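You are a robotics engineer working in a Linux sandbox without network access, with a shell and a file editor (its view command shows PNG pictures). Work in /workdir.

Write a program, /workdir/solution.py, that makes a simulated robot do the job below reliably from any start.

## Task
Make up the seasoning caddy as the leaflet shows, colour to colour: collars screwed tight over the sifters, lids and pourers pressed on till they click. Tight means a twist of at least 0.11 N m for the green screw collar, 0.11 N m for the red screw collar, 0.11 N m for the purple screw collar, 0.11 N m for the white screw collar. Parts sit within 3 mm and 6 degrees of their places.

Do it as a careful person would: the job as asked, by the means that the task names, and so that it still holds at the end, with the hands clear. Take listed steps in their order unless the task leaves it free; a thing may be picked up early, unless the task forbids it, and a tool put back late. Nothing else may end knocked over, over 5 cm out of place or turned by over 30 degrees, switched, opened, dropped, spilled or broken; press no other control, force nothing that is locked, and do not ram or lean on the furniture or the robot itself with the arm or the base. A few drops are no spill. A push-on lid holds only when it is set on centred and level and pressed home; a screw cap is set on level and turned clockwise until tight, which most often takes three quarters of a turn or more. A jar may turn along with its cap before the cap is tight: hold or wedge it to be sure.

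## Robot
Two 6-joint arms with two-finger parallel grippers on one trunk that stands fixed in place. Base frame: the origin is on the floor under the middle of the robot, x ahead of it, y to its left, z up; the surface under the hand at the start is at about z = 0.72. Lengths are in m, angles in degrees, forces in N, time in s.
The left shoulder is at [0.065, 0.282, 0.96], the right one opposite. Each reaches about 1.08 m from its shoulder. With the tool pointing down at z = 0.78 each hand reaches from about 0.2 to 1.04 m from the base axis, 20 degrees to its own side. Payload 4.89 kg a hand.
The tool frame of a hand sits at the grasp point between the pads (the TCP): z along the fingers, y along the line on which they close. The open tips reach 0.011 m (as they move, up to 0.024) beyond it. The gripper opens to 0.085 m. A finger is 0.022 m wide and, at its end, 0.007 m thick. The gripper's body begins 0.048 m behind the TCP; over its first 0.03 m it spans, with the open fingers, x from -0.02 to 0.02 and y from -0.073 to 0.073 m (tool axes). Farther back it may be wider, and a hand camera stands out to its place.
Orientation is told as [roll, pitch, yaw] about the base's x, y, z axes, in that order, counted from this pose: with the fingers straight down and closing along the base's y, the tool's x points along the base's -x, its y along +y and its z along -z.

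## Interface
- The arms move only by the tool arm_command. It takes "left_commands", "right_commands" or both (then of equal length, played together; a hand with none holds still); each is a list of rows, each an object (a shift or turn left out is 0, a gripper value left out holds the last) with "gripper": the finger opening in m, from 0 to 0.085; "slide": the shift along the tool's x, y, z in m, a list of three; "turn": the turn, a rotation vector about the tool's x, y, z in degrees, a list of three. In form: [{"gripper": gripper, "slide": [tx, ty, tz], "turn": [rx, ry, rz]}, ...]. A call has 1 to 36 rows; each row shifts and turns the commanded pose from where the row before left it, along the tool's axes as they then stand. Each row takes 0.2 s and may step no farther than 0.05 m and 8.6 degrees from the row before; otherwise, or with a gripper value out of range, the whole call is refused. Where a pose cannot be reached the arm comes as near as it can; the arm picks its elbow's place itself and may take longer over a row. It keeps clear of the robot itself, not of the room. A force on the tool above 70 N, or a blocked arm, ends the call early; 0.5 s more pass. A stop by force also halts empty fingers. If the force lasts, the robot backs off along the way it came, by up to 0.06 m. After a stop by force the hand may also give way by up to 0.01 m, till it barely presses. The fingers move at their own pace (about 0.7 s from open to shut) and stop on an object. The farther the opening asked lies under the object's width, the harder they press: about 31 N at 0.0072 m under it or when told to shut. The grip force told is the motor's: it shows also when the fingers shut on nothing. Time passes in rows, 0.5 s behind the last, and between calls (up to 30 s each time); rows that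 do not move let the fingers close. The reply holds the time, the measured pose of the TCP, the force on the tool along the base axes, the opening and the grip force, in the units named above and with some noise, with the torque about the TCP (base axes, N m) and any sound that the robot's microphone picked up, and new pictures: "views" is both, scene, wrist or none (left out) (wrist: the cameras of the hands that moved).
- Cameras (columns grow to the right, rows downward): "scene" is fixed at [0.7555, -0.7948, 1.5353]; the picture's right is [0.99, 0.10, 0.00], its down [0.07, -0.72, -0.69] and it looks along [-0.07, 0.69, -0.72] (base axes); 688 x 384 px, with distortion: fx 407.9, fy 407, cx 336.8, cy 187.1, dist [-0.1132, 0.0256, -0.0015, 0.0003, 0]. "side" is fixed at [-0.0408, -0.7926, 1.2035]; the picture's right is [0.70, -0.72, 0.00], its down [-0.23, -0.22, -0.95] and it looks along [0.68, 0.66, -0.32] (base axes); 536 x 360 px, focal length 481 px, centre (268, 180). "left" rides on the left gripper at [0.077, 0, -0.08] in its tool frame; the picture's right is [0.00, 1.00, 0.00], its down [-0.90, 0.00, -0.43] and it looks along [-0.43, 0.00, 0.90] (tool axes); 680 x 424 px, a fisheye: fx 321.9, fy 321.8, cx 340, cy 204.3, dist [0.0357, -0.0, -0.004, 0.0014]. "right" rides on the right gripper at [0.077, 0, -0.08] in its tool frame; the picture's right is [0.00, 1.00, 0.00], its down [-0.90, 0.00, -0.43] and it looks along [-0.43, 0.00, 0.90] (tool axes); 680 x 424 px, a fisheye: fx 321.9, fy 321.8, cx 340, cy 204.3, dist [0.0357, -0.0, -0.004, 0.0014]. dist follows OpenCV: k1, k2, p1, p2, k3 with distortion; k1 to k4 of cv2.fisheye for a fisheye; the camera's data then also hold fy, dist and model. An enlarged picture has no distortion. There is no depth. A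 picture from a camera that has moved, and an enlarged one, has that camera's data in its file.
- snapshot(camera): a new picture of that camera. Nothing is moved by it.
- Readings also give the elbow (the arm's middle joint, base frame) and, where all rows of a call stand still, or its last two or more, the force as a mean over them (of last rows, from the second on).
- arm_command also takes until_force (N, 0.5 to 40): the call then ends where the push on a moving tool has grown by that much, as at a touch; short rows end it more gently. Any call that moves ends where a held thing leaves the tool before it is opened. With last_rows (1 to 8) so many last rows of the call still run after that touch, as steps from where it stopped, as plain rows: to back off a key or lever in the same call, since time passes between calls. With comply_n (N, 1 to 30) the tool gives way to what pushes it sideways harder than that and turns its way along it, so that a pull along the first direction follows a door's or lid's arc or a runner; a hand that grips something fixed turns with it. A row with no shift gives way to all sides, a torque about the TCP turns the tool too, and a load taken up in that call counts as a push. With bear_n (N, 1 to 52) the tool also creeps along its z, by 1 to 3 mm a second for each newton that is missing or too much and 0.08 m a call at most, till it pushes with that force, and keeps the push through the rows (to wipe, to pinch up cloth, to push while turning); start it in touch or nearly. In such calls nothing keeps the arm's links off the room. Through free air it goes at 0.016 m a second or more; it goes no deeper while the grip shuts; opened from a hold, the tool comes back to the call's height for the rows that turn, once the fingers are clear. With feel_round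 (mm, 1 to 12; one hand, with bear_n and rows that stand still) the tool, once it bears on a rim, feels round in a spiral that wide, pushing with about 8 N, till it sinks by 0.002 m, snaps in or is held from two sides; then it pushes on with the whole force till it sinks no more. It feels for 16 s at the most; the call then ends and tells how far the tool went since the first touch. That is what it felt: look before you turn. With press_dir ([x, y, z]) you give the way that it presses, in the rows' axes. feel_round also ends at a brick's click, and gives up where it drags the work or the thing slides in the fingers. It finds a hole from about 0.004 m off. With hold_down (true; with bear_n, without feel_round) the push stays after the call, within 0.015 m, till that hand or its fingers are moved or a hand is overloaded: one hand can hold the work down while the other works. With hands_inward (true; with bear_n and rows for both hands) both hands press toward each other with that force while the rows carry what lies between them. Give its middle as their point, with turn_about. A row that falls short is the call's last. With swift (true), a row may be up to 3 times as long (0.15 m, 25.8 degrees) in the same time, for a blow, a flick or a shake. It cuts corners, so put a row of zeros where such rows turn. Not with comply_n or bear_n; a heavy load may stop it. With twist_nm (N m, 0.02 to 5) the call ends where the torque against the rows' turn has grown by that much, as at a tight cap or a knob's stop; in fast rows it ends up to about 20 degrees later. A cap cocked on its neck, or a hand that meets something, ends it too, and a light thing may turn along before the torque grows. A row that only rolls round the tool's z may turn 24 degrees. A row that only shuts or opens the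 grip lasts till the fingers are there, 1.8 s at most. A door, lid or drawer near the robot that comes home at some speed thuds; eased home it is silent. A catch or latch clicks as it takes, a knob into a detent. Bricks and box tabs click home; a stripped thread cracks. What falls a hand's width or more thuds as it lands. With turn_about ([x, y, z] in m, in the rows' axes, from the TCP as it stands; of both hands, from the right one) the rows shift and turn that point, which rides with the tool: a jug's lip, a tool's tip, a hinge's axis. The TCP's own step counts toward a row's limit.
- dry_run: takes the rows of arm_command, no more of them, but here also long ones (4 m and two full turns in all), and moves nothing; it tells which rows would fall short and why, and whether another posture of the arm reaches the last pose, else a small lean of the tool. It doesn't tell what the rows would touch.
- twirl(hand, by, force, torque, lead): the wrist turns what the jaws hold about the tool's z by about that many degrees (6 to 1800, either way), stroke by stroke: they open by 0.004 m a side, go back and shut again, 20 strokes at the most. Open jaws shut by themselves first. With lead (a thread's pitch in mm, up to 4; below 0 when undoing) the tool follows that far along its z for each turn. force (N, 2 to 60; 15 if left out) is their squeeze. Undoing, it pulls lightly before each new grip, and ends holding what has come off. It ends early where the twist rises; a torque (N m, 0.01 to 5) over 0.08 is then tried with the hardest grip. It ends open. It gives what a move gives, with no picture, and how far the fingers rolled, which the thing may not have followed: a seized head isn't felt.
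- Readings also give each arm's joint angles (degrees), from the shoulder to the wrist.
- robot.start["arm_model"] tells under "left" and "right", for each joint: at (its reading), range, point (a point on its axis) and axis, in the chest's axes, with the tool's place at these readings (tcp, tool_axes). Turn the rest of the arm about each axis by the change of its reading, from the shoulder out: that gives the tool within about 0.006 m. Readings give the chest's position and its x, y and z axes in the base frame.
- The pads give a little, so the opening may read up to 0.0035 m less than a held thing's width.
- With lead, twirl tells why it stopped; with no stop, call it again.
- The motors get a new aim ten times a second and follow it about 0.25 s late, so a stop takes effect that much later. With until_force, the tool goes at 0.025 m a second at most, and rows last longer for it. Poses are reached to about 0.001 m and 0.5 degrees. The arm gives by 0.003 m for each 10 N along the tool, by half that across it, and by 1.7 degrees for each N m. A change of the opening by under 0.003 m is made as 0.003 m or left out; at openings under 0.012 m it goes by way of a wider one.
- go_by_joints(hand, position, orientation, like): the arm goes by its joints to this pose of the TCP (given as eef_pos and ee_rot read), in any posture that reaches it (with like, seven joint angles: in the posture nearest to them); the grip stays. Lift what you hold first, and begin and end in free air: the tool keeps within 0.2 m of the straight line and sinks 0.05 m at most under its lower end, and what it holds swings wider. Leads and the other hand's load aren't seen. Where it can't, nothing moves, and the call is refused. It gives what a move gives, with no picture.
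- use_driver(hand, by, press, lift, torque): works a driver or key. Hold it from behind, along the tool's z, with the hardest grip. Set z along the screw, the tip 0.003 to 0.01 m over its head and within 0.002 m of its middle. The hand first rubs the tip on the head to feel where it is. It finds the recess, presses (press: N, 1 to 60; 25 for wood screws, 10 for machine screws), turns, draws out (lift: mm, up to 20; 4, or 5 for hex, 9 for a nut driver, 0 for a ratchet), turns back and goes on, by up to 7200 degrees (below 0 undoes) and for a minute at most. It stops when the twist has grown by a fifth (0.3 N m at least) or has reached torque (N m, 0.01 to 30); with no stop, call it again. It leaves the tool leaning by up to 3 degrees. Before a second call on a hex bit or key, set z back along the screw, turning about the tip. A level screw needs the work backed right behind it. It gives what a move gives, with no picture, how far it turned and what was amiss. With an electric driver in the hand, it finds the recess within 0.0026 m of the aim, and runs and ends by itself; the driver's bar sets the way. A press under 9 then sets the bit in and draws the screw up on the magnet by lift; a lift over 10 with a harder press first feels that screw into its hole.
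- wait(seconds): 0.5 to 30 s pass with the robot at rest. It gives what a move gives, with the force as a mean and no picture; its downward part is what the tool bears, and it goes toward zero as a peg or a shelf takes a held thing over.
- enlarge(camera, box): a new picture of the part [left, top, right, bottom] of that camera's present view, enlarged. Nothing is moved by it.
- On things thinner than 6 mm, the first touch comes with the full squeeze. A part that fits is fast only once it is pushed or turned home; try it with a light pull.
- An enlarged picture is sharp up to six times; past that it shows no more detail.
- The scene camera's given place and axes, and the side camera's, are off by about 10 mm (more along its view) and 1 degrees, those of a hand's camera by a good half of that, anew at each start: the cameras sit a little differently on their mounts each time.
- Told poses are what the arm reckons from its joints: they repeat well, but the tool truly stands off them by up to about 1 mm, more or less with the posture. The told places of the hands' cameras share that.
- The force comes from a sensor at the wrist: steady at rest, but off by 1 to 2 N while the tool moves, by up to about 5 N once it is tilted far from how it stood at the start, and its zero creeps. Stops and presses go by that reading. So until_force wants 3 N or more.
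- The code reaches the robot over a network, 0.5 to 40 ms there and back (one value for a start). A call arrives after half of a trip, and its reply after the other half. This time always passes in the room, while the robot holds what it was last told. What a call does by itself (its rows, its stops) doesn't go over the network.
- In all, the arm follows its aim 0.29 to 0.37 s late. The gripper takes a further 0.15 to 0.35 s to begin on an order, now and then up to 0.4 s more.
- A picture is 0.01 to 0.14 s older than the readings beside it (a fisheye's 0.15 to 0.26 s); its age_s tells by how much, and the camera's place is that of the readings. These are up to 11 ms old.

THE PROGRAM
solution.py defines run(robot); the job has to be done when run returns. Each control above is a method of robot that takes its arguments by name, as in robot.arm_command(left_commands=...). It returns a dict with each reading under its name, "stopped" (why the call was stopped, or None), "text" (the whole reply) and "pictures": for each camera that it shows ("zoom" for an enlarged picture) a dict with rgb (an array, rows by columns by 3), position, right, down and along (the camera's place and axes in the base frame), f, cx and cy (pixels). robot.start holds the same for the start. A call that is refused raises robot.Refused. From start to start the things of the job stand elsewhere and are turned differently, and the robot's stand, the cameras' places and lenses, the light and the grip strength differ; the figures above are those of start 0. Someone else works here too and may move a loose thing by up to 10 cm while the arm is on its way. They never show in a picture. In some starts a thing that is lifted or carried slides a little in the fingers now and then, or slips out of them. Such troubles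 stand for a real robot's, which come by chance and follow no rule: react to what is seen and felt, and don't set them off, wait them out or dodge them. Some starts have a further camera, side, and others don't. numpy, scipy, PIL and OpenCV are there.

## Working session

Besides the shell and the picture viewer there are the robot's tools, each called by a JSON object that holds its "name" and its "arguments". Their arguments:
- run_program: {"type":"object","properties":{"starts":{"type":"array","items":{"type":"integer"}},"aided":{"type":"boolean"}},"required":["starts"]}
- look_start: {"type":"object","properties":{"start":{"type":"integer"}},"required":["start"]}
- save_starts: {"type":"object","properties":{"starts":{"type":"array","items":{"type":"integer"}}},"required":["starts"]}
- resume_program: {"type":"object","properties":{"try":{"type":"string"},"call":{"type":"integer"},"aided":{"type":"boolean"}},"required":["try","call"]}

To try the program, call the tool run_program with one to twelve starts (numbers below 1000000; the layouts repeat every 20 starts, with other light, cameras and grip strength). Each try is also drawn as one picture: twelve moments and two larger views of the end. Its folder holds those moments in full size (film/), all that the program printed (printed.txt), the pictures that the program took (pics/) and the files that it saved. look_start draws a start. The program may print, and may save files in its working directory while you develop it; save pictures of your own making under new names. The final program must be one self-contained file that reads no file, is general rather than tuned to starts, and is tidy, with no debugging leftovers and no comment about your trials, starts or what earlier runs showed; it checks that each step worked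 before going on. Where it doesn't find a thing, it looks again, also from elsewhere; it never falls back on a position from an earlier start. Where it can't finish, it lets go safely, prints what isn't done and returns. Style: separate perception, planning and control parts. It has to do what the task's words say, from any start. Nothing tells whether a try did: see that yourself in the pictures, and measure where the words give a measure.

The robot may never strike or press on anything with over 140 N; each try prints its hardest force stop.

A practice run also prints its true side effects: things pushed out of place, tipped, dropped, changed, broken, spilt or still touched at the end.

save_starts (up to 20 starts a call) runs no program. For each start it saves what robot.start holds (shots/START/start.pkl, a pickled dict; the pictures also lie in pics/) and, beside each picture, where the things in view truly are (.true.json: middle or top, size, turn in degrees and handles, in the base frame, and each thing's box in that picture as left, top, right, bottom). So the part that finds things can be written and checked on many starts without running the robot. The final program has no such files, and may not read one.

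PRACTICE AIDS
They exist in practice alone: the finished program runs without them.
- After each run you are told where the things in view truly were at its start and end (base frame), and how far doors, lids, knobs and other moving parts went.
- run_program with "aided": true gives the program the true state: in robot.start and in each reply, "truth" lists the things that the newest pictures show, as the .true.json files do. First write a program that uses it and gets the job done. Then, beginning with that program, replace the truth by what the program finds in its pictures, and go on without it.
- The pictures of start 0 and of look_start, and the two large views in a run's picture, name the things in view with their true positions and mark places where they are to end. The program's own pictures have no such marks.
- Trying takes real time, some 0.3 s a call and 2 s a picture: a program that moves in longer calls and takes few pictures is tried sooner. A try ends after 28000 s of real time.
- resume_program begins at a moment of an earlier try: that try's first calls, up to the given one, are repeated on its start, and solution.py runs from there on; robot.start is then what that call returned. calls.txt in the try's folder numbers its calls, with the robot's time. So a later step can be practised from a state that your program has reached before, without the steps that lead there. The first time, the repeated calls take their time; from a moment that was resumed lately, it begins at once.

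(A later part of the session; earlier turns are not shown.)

```bash
cd /workdir; cat src/30_caddy.py src/40_detect.py
```

```text
# ======================================================================================================================
# Perception: the table as seen from above
# ======================================================================================================================

class Plan:
    """A grid over a part of the table on which pictures are laid out; columns run along x and rows along y."""

    def __init__(self, area, step):
        self.origin, self.step = np.array(area[:2], float), step
        xs, ys = (np.arange(area[i], area[i + 2], step, dtype=np.float32) for i in (0, 1))
        self.x, self.y = np.meshgrid(xs, ys)

    def layers(self, views, height):
        """For each view: the window of the grid that it covers, its picture there at this height, and where it holds."""
        for view in views:
            side = len(view.rgb)
            rays = view.rays(np.array([[0, 0], [side, 0], [0, side], [side, side]]))
            drop = view.camera.p[2] - TABLE - height
            corners = view.camera.p[:2] + rays[:, :2] * (drop / np.maximum(-rays[:, 2:], 0.2))
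            low = np.maximum((corners.min(0) - self.origin) / self.step, 0).astype(int)
            high = np.minimum((corners.max(0) - self.origin) / self.step, self.x.shape[::-1]).astype(int)
            if (high - low).min() < 8:
                continue
            window = np.s_[low[1]:high[1], low[0]:high[0]]
            x, y = self.x[window], self.y[window]
            pixels = view.project(np.dstack([x, y, np.full_like(x, TABLE + height)]))
            steep = np.hypot(x - view.camera.p[0], y - view.camera.p[1]) < 1.15 * drop
            yield window, view.colours(pixels), view.sees(pixels) & steep

    def mean(self, views, height, measure):
        """The mean over the views of measure(picture), and the number of views behind each cell."""
        total, count = None, np.zeros(self.x.shape, np.float32)
        for window, picture, valid in self.layers(views, height):
            values = measure(picture)
            if total is None:
                total = np.zeros(self.x.shape + values.shape[2:], np.float32)
            total[window] += values * valid[..., None]
            count[window] += valid
        return total / np.maximum(count, 1)[..., None], count

    def place(self, row, column):
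        return float(self.x[row, column]), float(self.y[row, column])


def around(point, reach):
    return point[0] - reach, point[1] - reach, point[0] + reach, point[1] + reach


def tint(rgb):
    """Redness, yellowness and lightness on a log scale, so that the first two hardly change with the light."""
    red, green, blue = np.moveaxis(np.log(np.asarray(rgb, np.float32) + 12), -1, 0)
    return np.stack([red - green, (red + green) / 2 - blue, (red + green + blue) / 3], -1)


def table_tint(view):
    """The tint of the greyest half of a picture, which carries the camera's colour cast."""
    tints = tint(view.smooth[::8, ::8]).reshape(-1, 3)
    chroma = np.hypot(tints[:, 0], tints[:, 1])
    return np.median(tints[chroma <= np.median(chroma)], axis=0)


def caddy_template(yaw, step):
    """The caddy's tints from above with a rim of table round it, and the mask of that patch."""
    grid = np.arange(-round(0.17 / step), round(0.17 / step) + 1) * step
    x, y, _ = np.moveaxis(np.dstack([*np.meshgrid(grid, grid), np.zeros((len(grid),) * 2)]) @ turn("z", yaw), -1, 0)
    picture = np.full(x.shape + (3,), PAINT["grey"], np.float32)
    picture[(abs(x) < CADDY_HALF[0]) & (abs(y) < CADDY_HALF[1])] = PAINT["oak"]
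    for colour, (column, row) in POCKETS.items():
        aside = abs(x - column * POCKET_PITCH[0])
        picture[(aside < POCKET_HALF) & (abs(y - row * POCKET_PITCH[1]) < POCKET_HALF)] = 0.5 * np.array(PAINT[colour])
        picture[(aside < TAG_HALF[0]) & (abs(y - row * TAG_ROW) < TAG_HALF[1])] = PAINT[colour]
    mask = (abs(x) < CADDY_HALF[0] + 0.012) & (abs(y) < CADDY_HALF[1] + 0.012)
    tints = tint(picture)
    tints = (tints - tints[mask].mean(0)) * mask[..., None] * (1, 1, 0.5)
    return (tints / np.linalg.norm(tints)).astype(np.float32), mask.astype(np.float32)


def match_caddy(views, area, yaws, step):
    """The caddy's rough pose by its colours, and the correlation of the match."""
    plan = Plan(area, step)
    tints, count = plan.mean(views, CADDY_HEIGHT, tint)
    tints = (tints - np.median(tints[count > 0], axis=0)) * (count > 0)[..., None] * np.float32((1, 1, 0.5))
    best = (-1.0, None)
    for yaw in yaws:
        template, mask = caddy_template(yaw, step)
        product = sum(cv2.filter2D(tints[..., c], -1, template[..., c], borderType=0) for c in range(3))
        sums = cv2.filter2D(tints, -1, mask, borderType=0)
        power = cv2.filter2D((tints ** 2).sum(2), -1, mask, borderType=0) - (sums ** 2).sum(2) / mask.sum()
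        score = product / np.sqrt(np.maximum(power, 0.02 * mask.sum()))
        cell = np.unravel_index(score.argmax(), score.shape)
        if score[cell] > best[0]:
            best = (float(score[cell]), Pose.flat(*plan.place(*cell), yaw=yaw))
    return best[1], best[0]


def search_caddy(views):
    rough, _ = match_caddy(views, WORK_AREA, np.radians(np.arange(0, 360, 6)), 0.004)
    return match_caddy(views, around(rough.p, 0.19), rough.yaw + np.radians(np.arange(-5, 6)), 0.002)


def fit_caddy(views, guess):
    """The caddy's exact pose from the edges of its top and its name tags."""
    edges = caddy_edges()
    step, quality = align(lambda x: [(view, edges.placed(guess.nudged(x))) for view in views],
                          (0.005, 0.005, 0, 0, 0, 0.03), (0.004, 0.003, 0.002, 0.001, 0.001))
    return guess.nudged(step), quality


MOUNT_SPREADS = np.array([0.02, 0.02, 0, 0, 0, 0.05, 0.008, 0.008, 0.008, 0.012, 0.012, 0.012])


def mounted_scene(views, caddy, x):
    """The caddy's edges, nudged by x[:6], in views whose camera is moved on its mount by x[6:]."""
    placed = caddy_edges().placed(caddy.nudged(x[:6]))
    return [(view.mounted(x[6:]), placed) for view in views]


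def caddy_in_picture(view, caddy):
    """The caddy's edges, placed so that they fit one view however its camera may be off."""
    rough, _ = match_caddy([view], around(caddy.p, 0.19), caddy.yaw + np.radians(np.arange(-4, 5)), 0.002)
    toward_eye = rough.R.T @ unit(view.camera.p - rough.p)
    starts = [np.append(distance * toward_eye, np.zeros(3)) for distance in (0.008, -0.008, 0.016, -0.016, 0.024, -0.024)]
    edges = caddy_edges()
    x, _ = best_alignment(lambda x: [(view, edges.placed(rough.nudged(x)))], (0.005, 0.005, 0.008, 0.01, 0.01, 0.02),
                          (0.004, 0.003, 0.003, 0.002, 0.002, 0.001, 0.001), starts)
    return edges.placed(rough.nudged(x))


def rough_mount(views, caddy):
    """Roughly how a hand's camera sits on its mount, and the caddy's pose, from views that each show all of it."""
    seen = [view.project(caddy_in_picture(view, caddy).points[::16]) for view in views]

    def misfit(scaled):
        pairs = mounted_scene(views, caddy, scaled * MOUNT_SPREADS)
        gaps = [view.project(placed.points[::16]) - pixels for (view, placed), pixels in zip(pairs, seen)]
        return np.concatenate([np.ravel(gaps) / 2, scaled])

    x = least_squares(misfit, np.zeros(len(MOUNT_SPREADS)), loss="soft_l1").x * MOUNT_SPREADS
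    return x[6:], caddy.nudged(x[:6])


def exact_mount(views, error, caddy):
    """Refines a mount's error and the caddy's pose by the caddy's edges. Also returns the quality of the fit."""
    start = np.concatenate([np.zeros(6), error])
    x, quality = align(lambda x: mounted_scene(views, caddy, start + x), MOUNT_SPREADS, (0.003, 0.002, 0.0015, 0.0015))
    return error + x[6:], caddy.nudged(x[:6]), quality


# ======================================================================================================================
# Perception: finding the parts
# ======================================================================================================================

def edge_field(picture):
    """Sharp edges as (cos, sin) of twice their normal's angle and a strength, all between -1 and 1."""
    logs = np.log(picture + 20)
    along_x, along_y = (cv2.Sobel(logs, -1, *order, scale=1 / 8) for order in ((1, 0), (0, 1)))
    xx, yy, xy = ((a * b) @ np.ones(3, np.float32) for a, b in ((along_x,) * 2, (along_y,) * 2, (along_x, along_y)))
    power = xx + yy
    floor = 0.0012 + 0.7 * cv2.GaussianBlur(power, (0, 0), 3)
    return np.dstack([xx - yy, 2 * xy, power]) / (power + floor)[..., None]


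def outline_match(edge_map, edges, step):
    """How well the edges, taken as flat, lie on the edge field when they are put at each cell."""
    size = int(np.abs(edges.points[:, :2]).max() / step) + 3
    angles = 2 * np.arctan2(edges.tangents[:, 0], -edges.tangents[:, 1])
    columns, rows = np.round(edges.points[:, :2] / step + size).astype(int).T
    score = 0
    for channel, values in enumerate((np.cos(angles), np.sin(angles))):
        kernel = np.zeros((2 * size + 1,) * 2, np.float32)
        np.add.at(kernel, (rows, columns), values / len(values))
        score = score + cv2.filter2D(edge_map[..., channel], -1, kernel, borderType=0)
    return score


def peaks(score, least, spacing):
    tops = (score >= least) & (score == cv2.dilate(score, np.ones((spacing, spacing))))
    return sorted(zip(*np.nonzero(tops)), key=lambda cell: -score[cell])


def propose(views, area, kinds):
    """Rough poses at which the outlines of these kinds of part show at their heights."""
    plan = Plan(area, 0.001)
    fields = {}

    def match(height, edges):
        if height not in fields:
            fields[height] = plan.mean(views, height, edge_field)[0]
        return outline_match(fields[height], edges, plan.step)

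    def best_turn(height, edges, angles):
        scores = np.stack([match(height, edges.placed(Pose.flat(0, 0, 0, angle))) for angle in angles])
        return scores.max(0), angles[scores.argmax(0)]

    proposals = []
    for kind in kinds:
        shape = SHAPES[kind]
        tops = [contour[:3] for contour in shape.contours if contour[3] != NEAR and contour[2] > 0.007]
        score = np.mean([match(contour[1], contour_edges(*contour)) for contour in tops if not contour[0]], axis=0)
        yaws = np.zeros_like(score)
        if shape.square:
            fill, yaws = best_turn(tops[-1][1], contour_edges(*tops[-1]), np.radians(np.arange(0, 90, 6)))
            score = 0.6 * fill + 0.4 * score
        proposals += [Thing(kind, "", Pose.flat(*plan.place(*cell), yaw=yaws[cell]), score[cell])
                      for cell in peaks(score, 0.2, 21)[:30]]
    if "pourer" in kinds:
        radius = SHAPES["pourer"].radius
        outline = [rectangle_edges((0, 0, 0), POURER_CAP / 2, radius, 0.002, 12)]
        outline += [line_edges((0.017, side * 0.0042, 0), (0.037, side * 0.0025, 0), 10) for side in (-1, 1)]
        score, headings = best_turn(radius, Edges.joined(outline), np.radians(np.arange(0, 360, 10)))
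        yellowness = cv2.blur(plan.mean(views, radius, tint)[0][..., 1], (13, 13))
        score = score * (yellowness > np.median(yellowness) + 0.3)
        proposals += [Thing("pourer", "", lying_pose(*plan.place(*cell), headings[cell]), score[cell])
                      for cell in peaks(score, 0.17, 21)[:20]]
    return proposals


def best_views(views, point, count):
    """The views that show a point most nearly from above, with room round it."""
    ring = point + 0.025 * np.array([[0, 0, 0], [1, 0, 0], [-1, 0, 0], [0, 1, 0], [0, -1, 0]])
    seeing = [view for view in views if view.sees(view.project(ring)[None]).all()]
    return sorted(seeing, key=lambda view: np.linalg.norm(view.camera.p - point))[:count]


def fit_on_table(thing, views, reaches=(0.003, 0.002, 0.0015, 0.001), starts=()):
    """The thing slid and turned on its support until its edges fit the views, with the fit's quality as its score."""
    middle = thing.middle

    def pose(x):
        R = turn("z", x[2])
        return Pose(middle + (x[0], x[1], 0) + R @ (thing.pose.p - middle), R @ thing.pose.R)

    spreads = (0.005, 0.005, 0.1 * (thing.shape.square or thing.lying))
    x, quality = best_alignment(lambda x: [(view, part_edges(thing.kind, pose(x), view)) for view in views],
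                                spreads, reaches, starts)
    return Thing(thing.kind, thing.colour, pose(x), quality)


def fit_seated(thing, view, above):
    """A seated part slid and turned until its edges, from this height on it upward, fit the view."""
    def pose(x):
        return thing.pose.nudged((x[0], x[1], 0, 0, 0, x[2]))

    spreads = (0.002, 0.002, 0.08 * (thing.shape.square and above < thing.shape.height / 2))
    x, quality = best_alignment(lambda x: [(view, part_edges(thing.kind, pose(x), view, above))], spreads,
                                (0.002, 0.0015, 0.001, 0.0007, 0.0005, 0.0005), ring_of_starts(0.0025))
    return Thing(thing.kind, thing.colour, pose(x), quality)


def paint_points(thing, view):
    """Points on a part, in the world, where the view shows its colour."""
    eye = thing.pose.to_local(view.camera.p)
    if thing.shape.square:
        bands = [contour_edges(True, height, 0.0242) for height in np.linspace(0.038, 0.051, 5)]
    elif thing.kind == "pourer":
        bands = [contour_edges(False, height, 0.014) for height in np.linspace(0.003, 0.015, 5)]
    else:
        rings = {"collar": ((0.022, 0.016), (0.016, 0.021)), "sifter": ((0.011, 0.0155), (0.011, 0.0165)),
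                 "lid": ((0.011, 0.004), (0.011, 0.0115), (0.011, 0.017))}[thing.kind]
        return thing.pose.to_world(np.concatenate([contour_edges(False, *ring).points for ring in rings]))
    band = Edges.joined(bands)
    outward = np.cross(band.tangents, UP)
    outward *= np.sign((outward * band.points).sum(1))[:, None]
    return thing.pose.to_world(band.points[(unit(eye - band.points) * outward).sum(1) > 0.15])


def paint_of(thing, views):
    """A part's tint against the table's, and how much its lightness varies from point to point."""
    samples, spreads = [], []
    for view in views:
        pixels = view.project(paint_points(thing, view))[None]
        if pixels.size and view.sees(pixels).sum() > 20:
            tints = tint(view.colours(pixels)[view.sees(pixels)]) - table_tint(view)
            samples.append(tints)
            spreads.append(np.diff(np.percentile(tints[:, 2], (10, 90)))[0])
    if not samples:
        return np.full(3, np.nan), np.nan
    return np.median(np.concatenate(samples), axis=0), np.median(spreads)


def ring_lightness(thing, view, radius):
    """The lightness round a circle in the plane of a part's top."""
    points = thing.pose.to_world(contour_edges(False, thing.shape.height, radius).points)
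    return tint(view.colours(view.project(points)[None]))[0, :, 2]


def sieve_signature(thing, views):
    """How strongly the lightness goes up and down twelve times round the sifter's outer ring of holes."""
    return np.max([abs(np.fft.rfft(ring_lightness(thing, view, 0.0115))[12]) / 28 for view in views])


def stands_out(thing, paint, view):
    """Whether a small part's colour ends round it, as that of a piece of wood would not."""
    pixels = view.project(thing.middle + contour_edges(False, 0, thing.shape.radius + 0.012).points)
    gaps = (tint(view.colours(pixels[None]))[0] - table_tint(view) - paint)[:, :2]
    return np.mean(np.linalg.norm(gaps, axis=1) < 0.45 * np.hypot(*paint[:2])) < 0.15


def colour_name(paint, choices):
    """Which of the colours a tint is, or None."""
    chroma, hue = np.hypot(paint[0], paint[1]), np.arctan2(paint[1], paint[0])
    if "white" in choices and chroma < 0.17:
        return "white" if paint[2] > -0.1 else None
    gaps = {name: abs(wrap(hue - np.arctan2(*tint(PAINT[name])[1::-1]))) for name in choices if name != "white"}
    name = min(gaps, key=gaps.get)
    return name if chroma > 0.12 and gaps[name] < np.radians(28) else None


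def identify(thing, views):
    """Names the colour of a fitted part; None where the pictures do not show such a part after all."""
    paint, spread = paint_of(thing, views)
    if np.isnan(spread):
        return None
    if thing.kind in ("sifter", "lid", "collar"):
        if (sieve_signature(thing, views) > 0.04 and np.hypot(*paint[:2]) < 0.17) != (thing.kind == "sifter"):
            return None
    if thing.kind == "sifter":
        return "grey"
    if thing.kind == "lid" and spread > 0.22:
        return None
    if thing.kind == "collar":
        middle = np.array([tint(view.colours(view.project(thing.pose.to_world([[UP * 0.022]]))))[0, 0] - table_tint(view)
                           for view in views])
        if np.median(np.linalg.norm(middle - paint, axis=1)) < 0.3:
            return None
    if thing.kind == "pourer" and (np.hypot(*paint[:2]) < 0.3 or not any(stands_out(thing, paint, view) for view in views)):
        return None
    return colour_name(paint, thing.shape.colours)


def least_fit(thing):
    """The quality of a fit from which on a close view bears a part out; glass shows fewer of its edges."""
    return 0.35 if thing.shape.square else 0.45


def looks_like(thing, view):
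    """Whether a close view, with the hand's shadow in it, leaves a part's colour as it was named."""
    paint, _ = paint_of(thing, [view])
    if np.isnan(paint[0]):
        return True
    if thing.colour in ("white", "grey"):
        return np.hypot(*paint[:2]) < 0.25
    return colour_name(paint, [name for name in thing.shape.colours if name != "white"]) == thing.colour


def detect(views, area, kinds, ruled_out):
    """The parts of these kinds on the table within the area, surest first. ruled_out(point) bars a place."""
    found = []
    for guess in sorted(propose(views, area, kinds), key=lambda guess: -guess.score):
        seeing = best_views(views, guess.middle, 5)
        if not seeing or ruled_out(guess.middle):
            continue
        if any(other.score > guess.score + 0.85 and np.hypot(*(guess.middle - other.middle)[:2]) < 0.03 for other in found):
            continue
        thing = fit_on_table(guess, seeing)
        if thing.score < 0.55 and identify(thing, seeing):
            thing = fit_on_table(guess, seeing, starts=ring_of_starts(0.004))
        thing.colour = identify(thing, seeing) if thing.score > 0.25 else None
        if thing.colour:
            quality = np.median([fit_on_table(thing, [view], (0.002, 0.0015, 0.001)).score for view in seeing[:3]])
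            thing.score = guess.score + quality
            if quality > 0.42 and thing.score > 0.68:
                found.append(thing)
    kept = []
    for thing in sorted(found, key=lambda thing: -thing.score):
        if all(np.hypot(*(thing.middle - other.middle)[:2]) > 0.9 * (thing.shape.radius + other.shape.radius)
               for other in kept):
            kept.append(thing)
    return kept


def leaflet_edges():
    half, top = LEAFLET_HALF_WIDTH, np.array([np.tan(LEAFLET_LEAN), 0, 1]) * LEAFLET_HEIGHT
    sides = [line_edges((0, side, 0) + 0.05 * top, (0, side, 0) + 0.5 * top, 20) for side in (-half, half)]
    return Edges.joined(sides + [line_edges((0, 0.01 - half, 0), (0, half - 0.01, 0), 40)])


def find_leaflet(views, caddy):
    """The middle of the leaflet's lower edge, with x toward its back, and the quality of the fit.

    That edge shows as a long step up to white with print behind it, somewhere beyond the caddy.
    """
    def step_up(picture):
        light = np.pad(tint(picture)[..., 2:], ((0, 0), (3, 2), (0, 0)), mode="edge")
        return np.clip(light[:, 5:] - light[:, :-5], 0, 0.4)

    plan = Plan(WORK_AREA, 0.002)
    printed = cv2.blur(plan.mean(views, 0.03, edge_field)[0][..., 2], (25, 1))
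    evidence = plan.mean(views, 0.004, step_up)[0][..., 0] * np.minimum(np.pad(printed, ((0, 0), (0, 22)))[:, 22:], 0.2)
    evidence *= plan.x > caddy.p[0] + CADDY_HALF[1]
    along = np.arange(-135, 136)
    yaws = np.radians(np.arange(-20, 20.1, 0.5))
    score, best_yaw = np.zeros_like(evidence), np.zeros_like(evidence)
    for yaw in yaws:
        kernel = np.zeros((len(along),) * 2, np.float32)
        rows, columns = (np.round(along * factor).astype(int) + 135 for factor in (np.cos(yaw), -np.sin(yaw)))
        kernel[rows, columns] = np.where(abs(along) * plan.step < LEAFLET_HALF_WIDTH, 1, -1)
        here = cv2.filter2D(evidence, -1, kernel, borderType=0)
        best_yaw[here > score] = yaw
        score = np.maximum(score, here)
    fits = []
    for cell in peaks(score, 0.4 * score.max(), 21)[:4]:
        guess = Pose.flat(*plan.place(*cell), yaw=best_yaw[cell])
        near = sorted(views, key=lambda view: np.linalg.norm(view.camera.p - guess.p))[:8]
        x, quality = align(lambda x: [(view, leaflet_edges().placed(guess.nudged(x))) for view in near],
                           (0.005, 0.02, 0, 0, 0, 0.02), (0.02, 0.015, 0.01, 0.006, 0.004, 0.003))
        fits.append((guess.nudged(x), quality))
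    return max(fits, key=lambda fit: fit[1])


def bare_table(views, area):
    """A plan of the area, and for each cell how far it is from anything that is not seen as smooth table."""
    plan = Plan(area, 0.002)
    edges, count = plan.mean(views, 0.005, edge_field)
    busy = (cv2.blur(edges[..., 2], (3, 3)) > 0.22) | (count == 0)
    busy[[0, -1]] = busy[:, [0, -1]] = True
    return plan, cv2.distanceTransform((~busy).astype(np.uint8), cv2.DIST_L2, 5) * plan.step


def fit_in_hand(thing, view):
    """How a held part sits in the tool frame, sought near how it sat before, and the quality of the fit.

    One picture tells little about depth and tilt, so these are left as they were unless it shows a clear change.
    """
    grip = thing.pose
    pivot = Pose(grip.to_world(UP * np.clip(grip.to_local(np.zeros(3))[2], 0, thing.shape.height)))
    about_pivot = pivot.inverse() @ grip
    free = np.array([0.003, 0.001, 0.003, 0.01, 0.05, 0.01 * (thing.shape.square or abs(grip.R[2, 2]) < 0.9)])

    def held(x):
        return pivot.nudged(x) @ about_pivot

    def scene(x):
        return [(view, part_edges(thing.kind, view.tool @ held(x), view))]

    reaches = (0.002, 0.0015, 0.001, 0.0007, 0.0005)
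    steady = align(scene, free * (1, 1, 0, 0, 0, 1), reaches)
    slides = itertools.product((0, -0.003, 0.003), (0, 0.003, 0.007, -0.003), (0, -0.15, 0.15))
    starts = [np.array([along, 0, down, 0, tilt, 0]) for along, down, tilt in slides] if steady[1] < 0.7 else []
    best = best_alignment(scene, free, reaches, starts)
    slight = abs(best[0][2]) < 0.0012 and abs(best[0][4]) < np.radians(2.5)
    x, quality = steady if steady[1] > best[1] - (0.1 if slight else 0.0) else best
    return held(x), quality
```

```bash
cd /workdir; cat src/50_plan.py src/60_arm.py
```

```text
# ======================================================================================================================
# Planning: reach, clearance, grasps and paths
# ======================================================================================================================

POINTING_DOWN = np.diag([-1.0, 1.0, -1.0])
CARRY_HEIGHT = TABLE + 0.145  # above the tallest loose part, wherever that may have been put
FINGER_GAP = 0.004  # between an open finger and the part
TIP_HEIGHTS = {"jar": 0.040, "cruet": 0.062, "sifter": 0.0065, "collar": 0.003, "lid": 0.0028, "pourer": 0.004}
STANDING_UP = ((0, 55), (180, -35))  # a hand's turn and lean in degrees that leave room for its camera before and after


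def hand_pose(position, yaw, pitch=0.0):
    """The tool pointing down, leant by pitch about its closing axis, then turned by yaw."""
    return Pose(np.asarray(position, float), turn("z", yaw) @ turn("y", pitch) @ POINTING_DOWN)


class Kinematics:
    """One arm's joint chain, built from the robot's own model."""

    def __init__(self, model, chest):
        used = [i for i, axis in enumerate(model["axis"]) if np.linalg.norm(axis) > 0.5]
        self.used = used
        self.axes = unit(np.array(model["axis"])[used] @ chest.R.T)
        self.points = chest.to_world(np.array(model["point"])[used])
        self.home = np.radians(model["at"])[used]
        self.limits = np.radians(model["range"])[used].T
        self.tool = chest @ Pose(np.array(model["tcp"]), Rotation.from_matrix(np.array(model["tool_axes"]).T).as_matrix())
        self.base = self.points[0]
        self.home_bearing = self.bearing(self.tool.p)

    def bearing(self, point):
        return np.arctan2(point[1] - self.base[1], point[0] - self.base[0])

    def forward(self, joints):
        """The tool's pose, and a point on each joint's axis with that axis."""
        turns = Rotation.from_rotvec(self.axes * (joints - self.home)[:, None]).as_matrix()
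        frame, points, axes = Pose(np.zeros(3)), [], []
        for R, point, axis in zip(turns, self.points, self.axes):
            points.append(frame.to_world(point))
            axes.append(frame.R @ axis)
            frame = frame @ Pose(point - R @ point, R)
        return frame @ self.tool, np.array(points), np.array(axes)

    def solve(self, pose):
        """Joint angles well inside their ranges that put the tool at the pose, in the arm's usual posture, or None."""
        joints = self.home.copy()
        swing = self.bearing(pose.p) - self.home_bearing
        joints[0] += swing * self.axes[0, 2]
        joints[-1] += wrap(pose.yaw - self.tool.yaw - swing) * np.sign(self.axes[-1, 2])
        for _ in range(25):
            tool, points, axes = self.forward(joints)
            error = np.concatenate([pose.p - tool.p, 0.3 * Rotation.from_matrix(pose.R @ tool.R.T).as_rotvec()])
            if np.linalg.norm(error) < 3e-4:
                joints[-1] = wrap(joints[-1])
                low, high = self.limits + np.radians([[10, 8, 18, 10, 10, 8], [-10, -8, -8, -10, -10, -8]])
                inside = (joints > low).all() and (joints < high).all()
                return joints if inside and np.sin(joints[4]) * np.sin(self.home[4]) > 0.4 else None
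            slopes = np.vstack([np.cross(axes, tool.p - points).T, 0.3 * axes.T])
            step = slopes.T @ np.linalg.solve(slopes @ slopes.T + 1e-4 * np.eye(6), error)
            joints += step * min(1.0, 0.4 / abs(step).max())
        return None

    def wrist_yaw(self, pose):
        """The tool's yaw, counted so that going from one such yaw to another keeps the last joint in its range."""
        reach = np.linalg.norm((pose.p - self.base)[:2])
        offset = self.axes[1] @ (self.tool.p - self.base)
        middle = self.bearing(pose.p) - np.arcsin(np.clip(offset / reach, -1, 1))
        return middle + wrap(pose.yaw - middle)

    def link_points(self, joints):
        """Points along the middle of the forearm and the wrist."""
        points = self.forward(joints)[1]
        return np.concatenate([np.linspace(points[i], points[i + 1], 6) for i in (2, 3, 4)])


def hand_points(opening):
    """Points all over the hand's surface, in the tool frame."""
    clouds = []
    for index, (low, high) in enumerate(hand_boxes(opening)):
        spacing = 0.006 if index < 4 else 0.014
        counts = np.ceil((high - low) / spacing).astype(int) + 1
        cells = np.array(list(itertools.product(*map(range, counts))))
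        clouds.append(low + (high - low) * cells[((cells == 0) | (cells == counts - 1)).any(1)] / (counts - 1))
    return np.concatenate(clouds)


class Scene:
    """What is known to be where: the caddy with the parts seated in it, the loose parts and the leaflet."""

    def __init__(self, caddy, leaflet):
        self.caddy, self.leaflet = caddy, leaflet
        self.loose = []
        self.seated = {}  # (kind, colour of the pocket) -> pose in the caddy's frame
        self.doubted = []
        self.spots = []
        self.span = (-LEAFLET_HALF_WIDTH, LEAFLET_HALF_WIDTH)  # how far to either side of the leaflet parts were seen

    def seated_thing(self, kind, colour):
        return Thing(kind, colour if kind != "sifter" else "grey", self.caddy @ self.seated[kind, colour])

    def place_of(self, kind, colour):
        """Where a part is to end."""
        if kind not in BASE_OF:
            return pocket_pose(self.caddy, colour)
        return self.seated_thing(BASE_OF[kind], colour).pose.shifted(UP * SEAT_HEIGHTS[kind])

    def take_in(self, found):
        """Adds newly seen loose parts; they replace whatever was thought to lie at their places."""
        self.loose = found + [thing for thing in self.loose
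                              if all(np.hypot(*(thing.middle - other.middle)[:2]) > 0.03 for other in found)]
        asides = [*self.span, *(self.leaflet.to_local(thing.middle)[1] for thing in found)]
        self.span = min(asides), max(asides)

    def write_off(self, thing):
        """Drops a part that a close look did not bear out, and doubts whatever is seen in its place later."""
        self.loose = [other for other in self.loose if other is not thing]
        self.doubted.append(thing)

    def likeliest(self, kind, colour):
        """The loose part that is most surely of this kind and fits this colour, or None."""
        def sureness(thing):
            doubts = sum(other.kind == kind and np.linalg.norm(other.middle - thing.middle) < 0.02 for other in self.doubted)
            return thing.score - 0.3 * doubts - np.maximum(np.linalg.norm(thing.middle - self.caddy.p) - 0.3, 0)

        fitting = [thing for thing in self.loose if thing.kind == kind and thing.colour in (colour, "grey")]
        return max(fitting, key=sureness, default=None)

    def mark_spots(self, plan, bareness):
        """Notes where parts can be put down: where some lie now, and on bare table within the span that they cover."""
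        sure = np.array([thing.middle for thing in self.loose if thing.score > 0.9] + [self.caddy.p])
        span = self.leaflet.to_local(sure)[:, :2]
        places = np.dstack([plan.x, plan.y, np.full_like(plan.x, TABLE)])[::8, ::8][bareness[::8, ::8] > 0.035]
        places = np.concatenate([places, sure[:-1]])
        local = self.leaflet.to_local(places)[:, :2]
        self.spots = list(places[((local > span.min(0) + 0.02) & (local < span.max(0) - 0.02)).all(1), :2])

    def ruled_out(self, point):
        """Whether no loose part can lie there."""
        depth, aside, _ = self.leaflet.to_local(point)
        return (depth > LEAFLET_DEPTH or (depth > 0 and abs(aside) < LEAFLET_HALF_WIDTH)
                or (abs(self.caddy.to_local(point)[:2]) < np.add(CADDY_HALF, 0.005)).all())

    def prisms(self, things):
        """Upright obstacles as (pose, half sizes of the core, radius round the core, top)."""
        prisms = [(self.caddy, CADDY_HALF, 0.0, TABLE + CADDY_HEIGHT)]
        for thing in things:
            shape, pose = thing.shape, thing.pose
            top = pose.p[2] + shape.height
            if thing.lying:
                flat = Pose.flat(*thing.middle[:2], yaw=np.arctan2(pose.R[1, 2], pose.R[0, 2]))
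                prisms += [(flat, (POURER_CAP / 2, shape.radius), 0.0, TABLE + 2 * shape.radius),
                           (flat.nudged((0.024, 0, 0, 0, 0, 0)), (0.012, 0), 0.004, TABLE + 0.018)]
            elif shape.square:
                prisms += [(pose, (0.02, 0.02), 0.004, top - 0.014), (pose, (0, 0), shape.contours[1][2] + 0.002, top)]
            elif thing.kind == "pourer":
                prisms += [(pose, (0, 0), shape.radius, pose.p[2] + POURER_CAP), (pose, (0, 0), 0.004, top)]
            else:
                prisms.append((pose, (0, 0), shape.radius, top))
        return prisms

    def clearance(self, points, ignored=()):
        """The least distance from the points to anything but the table, the ignored parts and the ignored pockets.

        What stands to the sides of the job's things is not known, so the table is taken to rise there like a bank.
        """
        things = [thing for thing in self.loose if thing not in ignored]
        things += [self.seated_thing(*key) for key in self.seated if key[1] not in ignored]
        depth, aside, height = self.leaflet.to_local(points).T
        face = height * np.sin(LEAFLET_LEAN) - depth * np.cos(LEAFLET_LEAN)
        card = np.max([face, -depth, abs(aside) - LEAFLET_HALF_WIDTH, height - LEAFLET_HEIGHT], axis=0)
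        bank = np.minimum(np.maximum(self.span[0] - aside, aside - self.span[1]) - 0.045, 0.25)
        least = min(card.min() - 0.003, LEAFLET_DEPTH - depth.max(), (height - bank).min())
        low, high = points.min(0), points.max(0)
        for pose, half, radius, top in self.prisms(things):
            away = np.maximum(low - pose.p, pose.p - high)[:2].max() - np.hypot(*half) - radius
            if max(away, low[2] - top) < least:
                beyond = abs(pose.to_local(points)[:, :2]) - half
                sideways = np.linalg.norm(np.maximum(beyond, 0), axis=1) + np.minimum(beyond.max(1), 0) - radius
                least = min(least, np.maximum(sideways, points[:, 2] - top).min())
        return least

    def room_for(self, chain, poses, body, ignored=()):
        """The least clearance of the body's points and the arm's links over the tool poses; -1 if out of reach."""
        least = 1.0
        for pose in poses:
            joints = chain.solve(pose)
            if joints is None:
                return -1.0
            links = self.clearance(chain.link_points(joints), ignored) - 0.06
            least = min(least, links, self.clearance(pose.to_world(body), ignored))
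        return least


def roomiest(scene, chain, poses, body, ignored, twist=0.0):
    """These tool poses, each come to from above, as far as there is room: most room first, then the wrist nearest to
    this twist from straight."""
    ranked = []
    for pose in poses:
        lowest = pose.to_world(body)[:, 2].min()
        stops = [pose.shifted(UP * rise) for rise in (max(CARRY_HEIGHT - lowest, 0.07), 0.06, 0.025, 0)]
        room = scene.room_for(chain, stops, body, ignored) if lowest > TABLE + 0.001 else 0
        if room > 0.002:
            ranked.append((min(room, 0.012) - 0.0012 * abs(wrap(pose.yaw - chain.bearing(pose.p) - twist)), pose))
    return [pose for _, pose in sorted(ranked, key=lambda entry: -entry[0])]


def free_spots(scene, chains):
    """Places at which to put a part down, well within the reach of these arms: most room first, and well spread."""
    def merit(spot):
        room = scene.clearance(np.array([[*spot, TABLE + 0.005]]))
        strain = sum(max(abs(np.linalg.norm(spot - chain.base[:2]) - 0.55) - 0.12, 0) for chain in chains)
        strain += max(np.linalg.norm(spot - scene.caddy.p[:2]) - 0.27, 0)
        return min(room, 0.1) - 0.5 * strain if room > 0.045 else -np.inf

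    chosen = []
    for value, spot in sorted(((merit(spot), spot) for spot in scene.spots), key=lambda entry: -entry[0]):
        if value > -np.inf and all(np.linalg.norm(spot - other) > 0.05 for other in chosen):
            chosen.append(spot)
    return chosen[:12]


def grip_width(thing):
    return 2 * thing.shape.radius


def open_hand(thing):
    """Points over the hand as it is opened to go round a part."""
    return hand_points(grip_width(thing) + 2 * FINGER_GAP)


def fitting_turns(thing):
    """The turns about its own axis that leave a part as good as before."""
    return np.radians(np.arange(0, 360, 90 if thing.shape.square else 15))


def upright_grasps(thing, lean):
    """Tool poses that take a standing part by its sides, leant by this much about the closing axis."""
    width = grip_width(thing)
    below_tcp = fingertip(width) * np.cos(lean) + 0.007 * abs(np.sin(lean))
    height = TIP_HEIGHTS[thing.kind] + below_tcp + 0.002 * abs(np.sin(lean))
    grasps = []
    for yaw in thing.pose.yaw + fitting_turns(thing):
        tool = hand_pose(thing.pose.p + UP * height, yaw, lean)
        grasps.append(tool.shifted(-(fingertip(width) - 0.006) * tool.R[:, 2] * (1, 1, 0)))
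    return grasps


def lying_grasps(thing, attitudes):
    """Tool poses that take a lying pourer across its cap, by their turn from its spout's heading and their lean."""
    heading = np.arctan2(thing.pose.R[1, 2], thing.pose.R[0, 2])
    grasps = []
    for about, lean in np.radians(attitudes):
        along, overlap = (0.0135, 0.003) if abs(lean) > 0.5 else (0.012, 0.006)
        tool = hand_pose(thing.pose.to_world(UP * along), heading + about, lean)
        grasps.append(tool.shifted((overlap - fingertip(grip_width(thing))) * tool.R[:, 2]))
    return grasps


def ways_to_bring(thing):
    """Ways to move a part that cannot be taken from straight above, best first.

    Each is a list of grasps and the attitude to put it down in. A lying pourer is taken aslant, so that a quarter
    turn of the hand stands it up; where there is no room for that, it is first laid elsewhere.
    """
    if not thing.lying:
        return [(upright_grasps(thing, lean), thing.pose.R) for lean in np.radians((0, 15, -15, 30, -30, 42))]
    return [(lying_grasps(thing, STANDING_UP), np.eye(3))] + [
        (lying_grasps(thing, list(itertools.product((0, 180), leans))), thing.pose.R)
        for leans in ((0,), (20, -20), (40, -35))]


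def glide(chain, start, end):
    """A function from 0..1 to the poses between two, with the wrist turning the way that its range allows."""
    yaws = chain.wrist_yaw(start), chain.wrist_yaw(end)
    leans = [turn("z", -yaw) @ pose.R for yaw, pose in zip(yaws, (start, end))]
    change = Rotation.from_matrix(leans[0].T @ leans[1]).as_rotvec()

    def between(share):
        R = turn("z", yaws[0] + share * (yaws[1] - yaws[0])) @ leans[0] @ Rotation.from_rotvec(share * change).as_matrix()
        return Pose(start.p + share * (end.p - start.p), R)

    return between, np.linalg.norm(end.p - start.p), abs(yaws[1] - yaws[0]) + np.linalg.norm(change)


def sampled(chain, corners, shift, angle):
    """Poses along the path through the corners, no farther apart than the shift and the angle."""
    poses = corners[:1]
    for start, end in zip(corners, corners[1:]):
        between, length, turned = glide(chain, start, end)
        poses += map(between, np.linspace(0, 1, int(max(length / shift, turned / angle)) + 2)[1:])
    return poses


def plan_path(scene, chain, start, end, body):
    """Poses that lead up, across and down to the end pose, no higher than it takes to clear everything; or None."""
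    sag = max(pose.p[2] - pose.to_world(body)[:, 2].min() for pose in (start, end))
    best = (-np.inf, None)
    for height in CARRY_HEIGHT + sag + np.arange(0, 0.16, 0.03):
        first, last = (pose.shifted(UP * max(0, height - pose.p[2])) for pose in (start, end))
        drawn_back = [pose.shifted((min(0, scene.leaflet.p[0] - 0.09 - pose.p[0]), 0, 0)) for pose in (first, last)]
        bow = glide(chain, first, last)[0](0.5)
        bow = bow.shifted((max(0, chain.base[0] + 0.45 - bow.p[0]), 0, 0))
        needed = np.clip(scene.room_for(chain, [first, last], body) - 0.002, 0.004, 0.02)
        for level in ([first, last], [first, bow, last], [first, *drawn_back, last]):
            spare = scene.room_for(chain, sampled(chain, level, 0.025, 0.25), body) - needed
            if spare > best[0]:
                best = (spare, level + [end])
            if spare >= 0:
                return best[1]
    return best[1] if best[0] > -0.003 else None


# ======================================================================================================================
# Control: one arm with its hand and camera
# ======================================================================================================================

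ROW_SHIFT, ROW_TURN, ROWS_PER_CALL = 0.047, np.radians(8.2), 36
FULL_OPENING = 0.085


class Setback(Exception):
    """A step did not work out, and may be tried again."""


class Missing(Setback):
    def __init__(self, thing):
        super().__init__(f"the {thing} is not where it was")
        self.thing = thing


class BadHold(Setback):
    """The part has to be put down and taken afresh."""


class CaddyMoved(Setback):
    """The caddy has to be looked for."""


class Stuck(Exception):
    """The job cannot go on."""


def rows_through(poses):
    steps = [a.inverse() @ b for a, b in zip(poses, poses[1:])]
    return [{"slide": step.p.tolist(), "turn": Rotation.from_matrix(step.R).as_rotvec(degrees=True).tolist()}
            for step in steps]


def pose_gap(a, b):
    """The distance and the angle between two poses."""
    return np.linalg.norm(a.p - b.p), Rotation.from_matrix(a.R.T @ b.R).magnitude()


class Arm:
    def __init__(self, robot, hand, readings):
        self.robot, self.hand, self.readings = robot, hand, readings
        chest = Pose(np.array(readings["chest position"]), np.array(readings["chest axes"]).T)
        self.chain = Kinematics(readings["arm_model"][hand], chest)
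        self.lens = readings["pictures"][hand]
        self.aim = self.pose  # the commanded pose, from which the rows of a call count
        self.mount_error = None
        self.heard = ""  # the sounds of its calls since this was last emptied
        self.held = None  # the part in the fingers, with its pose in the tool frame

    def reading(self, name):
        return np.array(self.readings[f"{self.hand}_{name}"])

    @property
    def pose(self):
        R = Rotation.from_euler("xyz", self.reading("ee_rot"), degrees=True).as_matrix()
        return Pose(self.reading("eef_pos"), R @ POINTING_DOWN)

    @property
    def opening(self):
        return float(self.reading("gripper_width"))

    def load(self):
        """A list with the held part at its place in the world, or an empty one."""
        return [self.held.at(self.pose @ self.held.pose)] if self.held else []

    def gripping(self):
        """Whether the fingers still have the held part between them."""
        return self.opening > grip_width(self.held) - 0.0055

    def body(self):
        """Points over the hand and what it holds, in the tool frame."""
        return np.concatenate([hand_points(self.opening)] + ([self.held.outline()] if self.held else []))

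    def call(self, name, **arguments):
        reply = getattr(self.robot, name)(**arguments)
        self.readings.update(reply)
        self.heard += " ".join(line for line in reply["text"].splitlines() if line.startswith("heard"))
        return reply

    def send(self, rows, **options):
        reply = self.call("arm_command", **{self.hand + "_commands": rows}, **options)
        if reply["stopped"]:
            self.aim = self.pose
        return reply

    def can_follow(self, corners):
        """Whether the robot finds the path within reach and clear of itself."""
        rows = rows_through(sampled(self.chain, [self.aim] + corners, 0.15, 0.6))
        return "fall short" not in self.robot.dry_run(**{self.hand + "_commands": rows})["text"]

    def move(self, target, pace=1.0, corrections=1):
        """Goes straight to the pose through free air, easing in and out, and checks that it got there."""
        between, length, angle = glide(self.chain, self.aim, target)
        if length < 0.0001 and angle < np.radians(0.1):
            return
        shares = np.linspace(0, 1, int(1.5 * max(length / ROW_SHIFT, angle / ROW_TURN) / pace) + 2)
        rows = rows_through([between(share ** 2 * (3 - 2 * share)) for share in shares]) + [{}]
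        for first in range(0, len(rows), ROWS_PER_CALL):
            stopped = self.send(rows[first:first + ROWS_PER_CALL])["stopped"]
            if stopped:
                raise Setback(f"the {self.hand} arm was stopped: {stopped}")
        distance, angle = pose_gap(self.pose, target)
        self.aim = target.shifted(0.3 * (self.pose.p - target.p))
        if distance > 0.002 or angle > np.radians(0.4):
            self.aim = self.pose
        if distance > 0.003 or angle > np.radians(2):
            if not corrections:
                raise Setback(f"the {self.hand} arm fell short by {distance * 1000:.0f} mm")
            self.move(target, pace, corrections - 1)

    def rise(self, height):
        """Goes straight up, unless the tool is that high already."""
        if height > self.pose.p[2] + 0.001:
            self.move(self.aim.shifted(UP * (height - self.aim.p[2])), pace=0.6)

    def feel_toward(self, target, force, row=0.004):
        """Goes slowly to the pose, but ends at a touch. Returns whether something was touched."""
        between, length, _ = glide(self.chain, self.aim, target)
        poses = [between(share) for share in np.linspace(0, 1, min(int(length / row), ROWS_PER_CALL - 2) + 2)]
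        self.aim = target
        return bool(self.send(rows_through(poses) + [{}], until_force=force)["stopped"])

    def twirl(self, degrees, torque):
        """Screws what is between the fingers by that much at most. Returns whether the twist rose to the torque."""
        reply = self.call("twirl", hand=self.hand, by=degrees, force=20, torque=torque,
                          lead=float(np.sign(degrees)) * THREAD_PITCH * 1000)
        self.aim = self.pose
        return "rose to the torque" in reply["text"]

    def set_opening(self, opening):
        self.send([{"gripper": float(np.clip(opening, 0, FULL_OPENING))}, {}])

    def picture(self, box):
        view = View(self.robot.enlarge(camera=self.hand, box=box)["pictures"]["zoom"], self.hand, self.pose, self.opening)
        return view if self.mount_error is None else view.calibrated(self.mount_error)

    def look(self, points):
        """An enlarged picture that takes in the points, as far as the camera can see them."""
        local = (self.pose @ CAMERA_IN_TOOL).to_local(points).reshape(-1, 1, 3)
        local[..., 2] = np.maximum(local[..., 2], 0.01)
        lens = self.lens
        matrix = np.array([[lens["f"], 0, lens["cx"]], [0, lens["fy"], lens["cy"]], [0, 0, 1]])
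        pixels = cv2.fisheye.projectPoints(local, np.zeros(3), np.zeros(3), matrix, lens["dist"])[0][:, 0]
        size = np.array(lens["rgb"].shape[1::-1])
        low, high = pixels.min(0).clip(0, size), pixels.max(0).clip(0, size)
        half = np.clip((high - low).max() / 2 + 22, 60, size.min() / 2)
        middle = np.clip((low + high) / 2, half, size - half)
        return self.picture([int(value) for value in (*(middle - half), *(middle + half))])

    def look_below(self):
        """A wide picture of the table straight under the camera."""
        height, width = self.lens["rgb"].shape[:2]
        return self.picture([int(0.23 * width), 0, int(0.77 * width), int(0.54 * height)])
```

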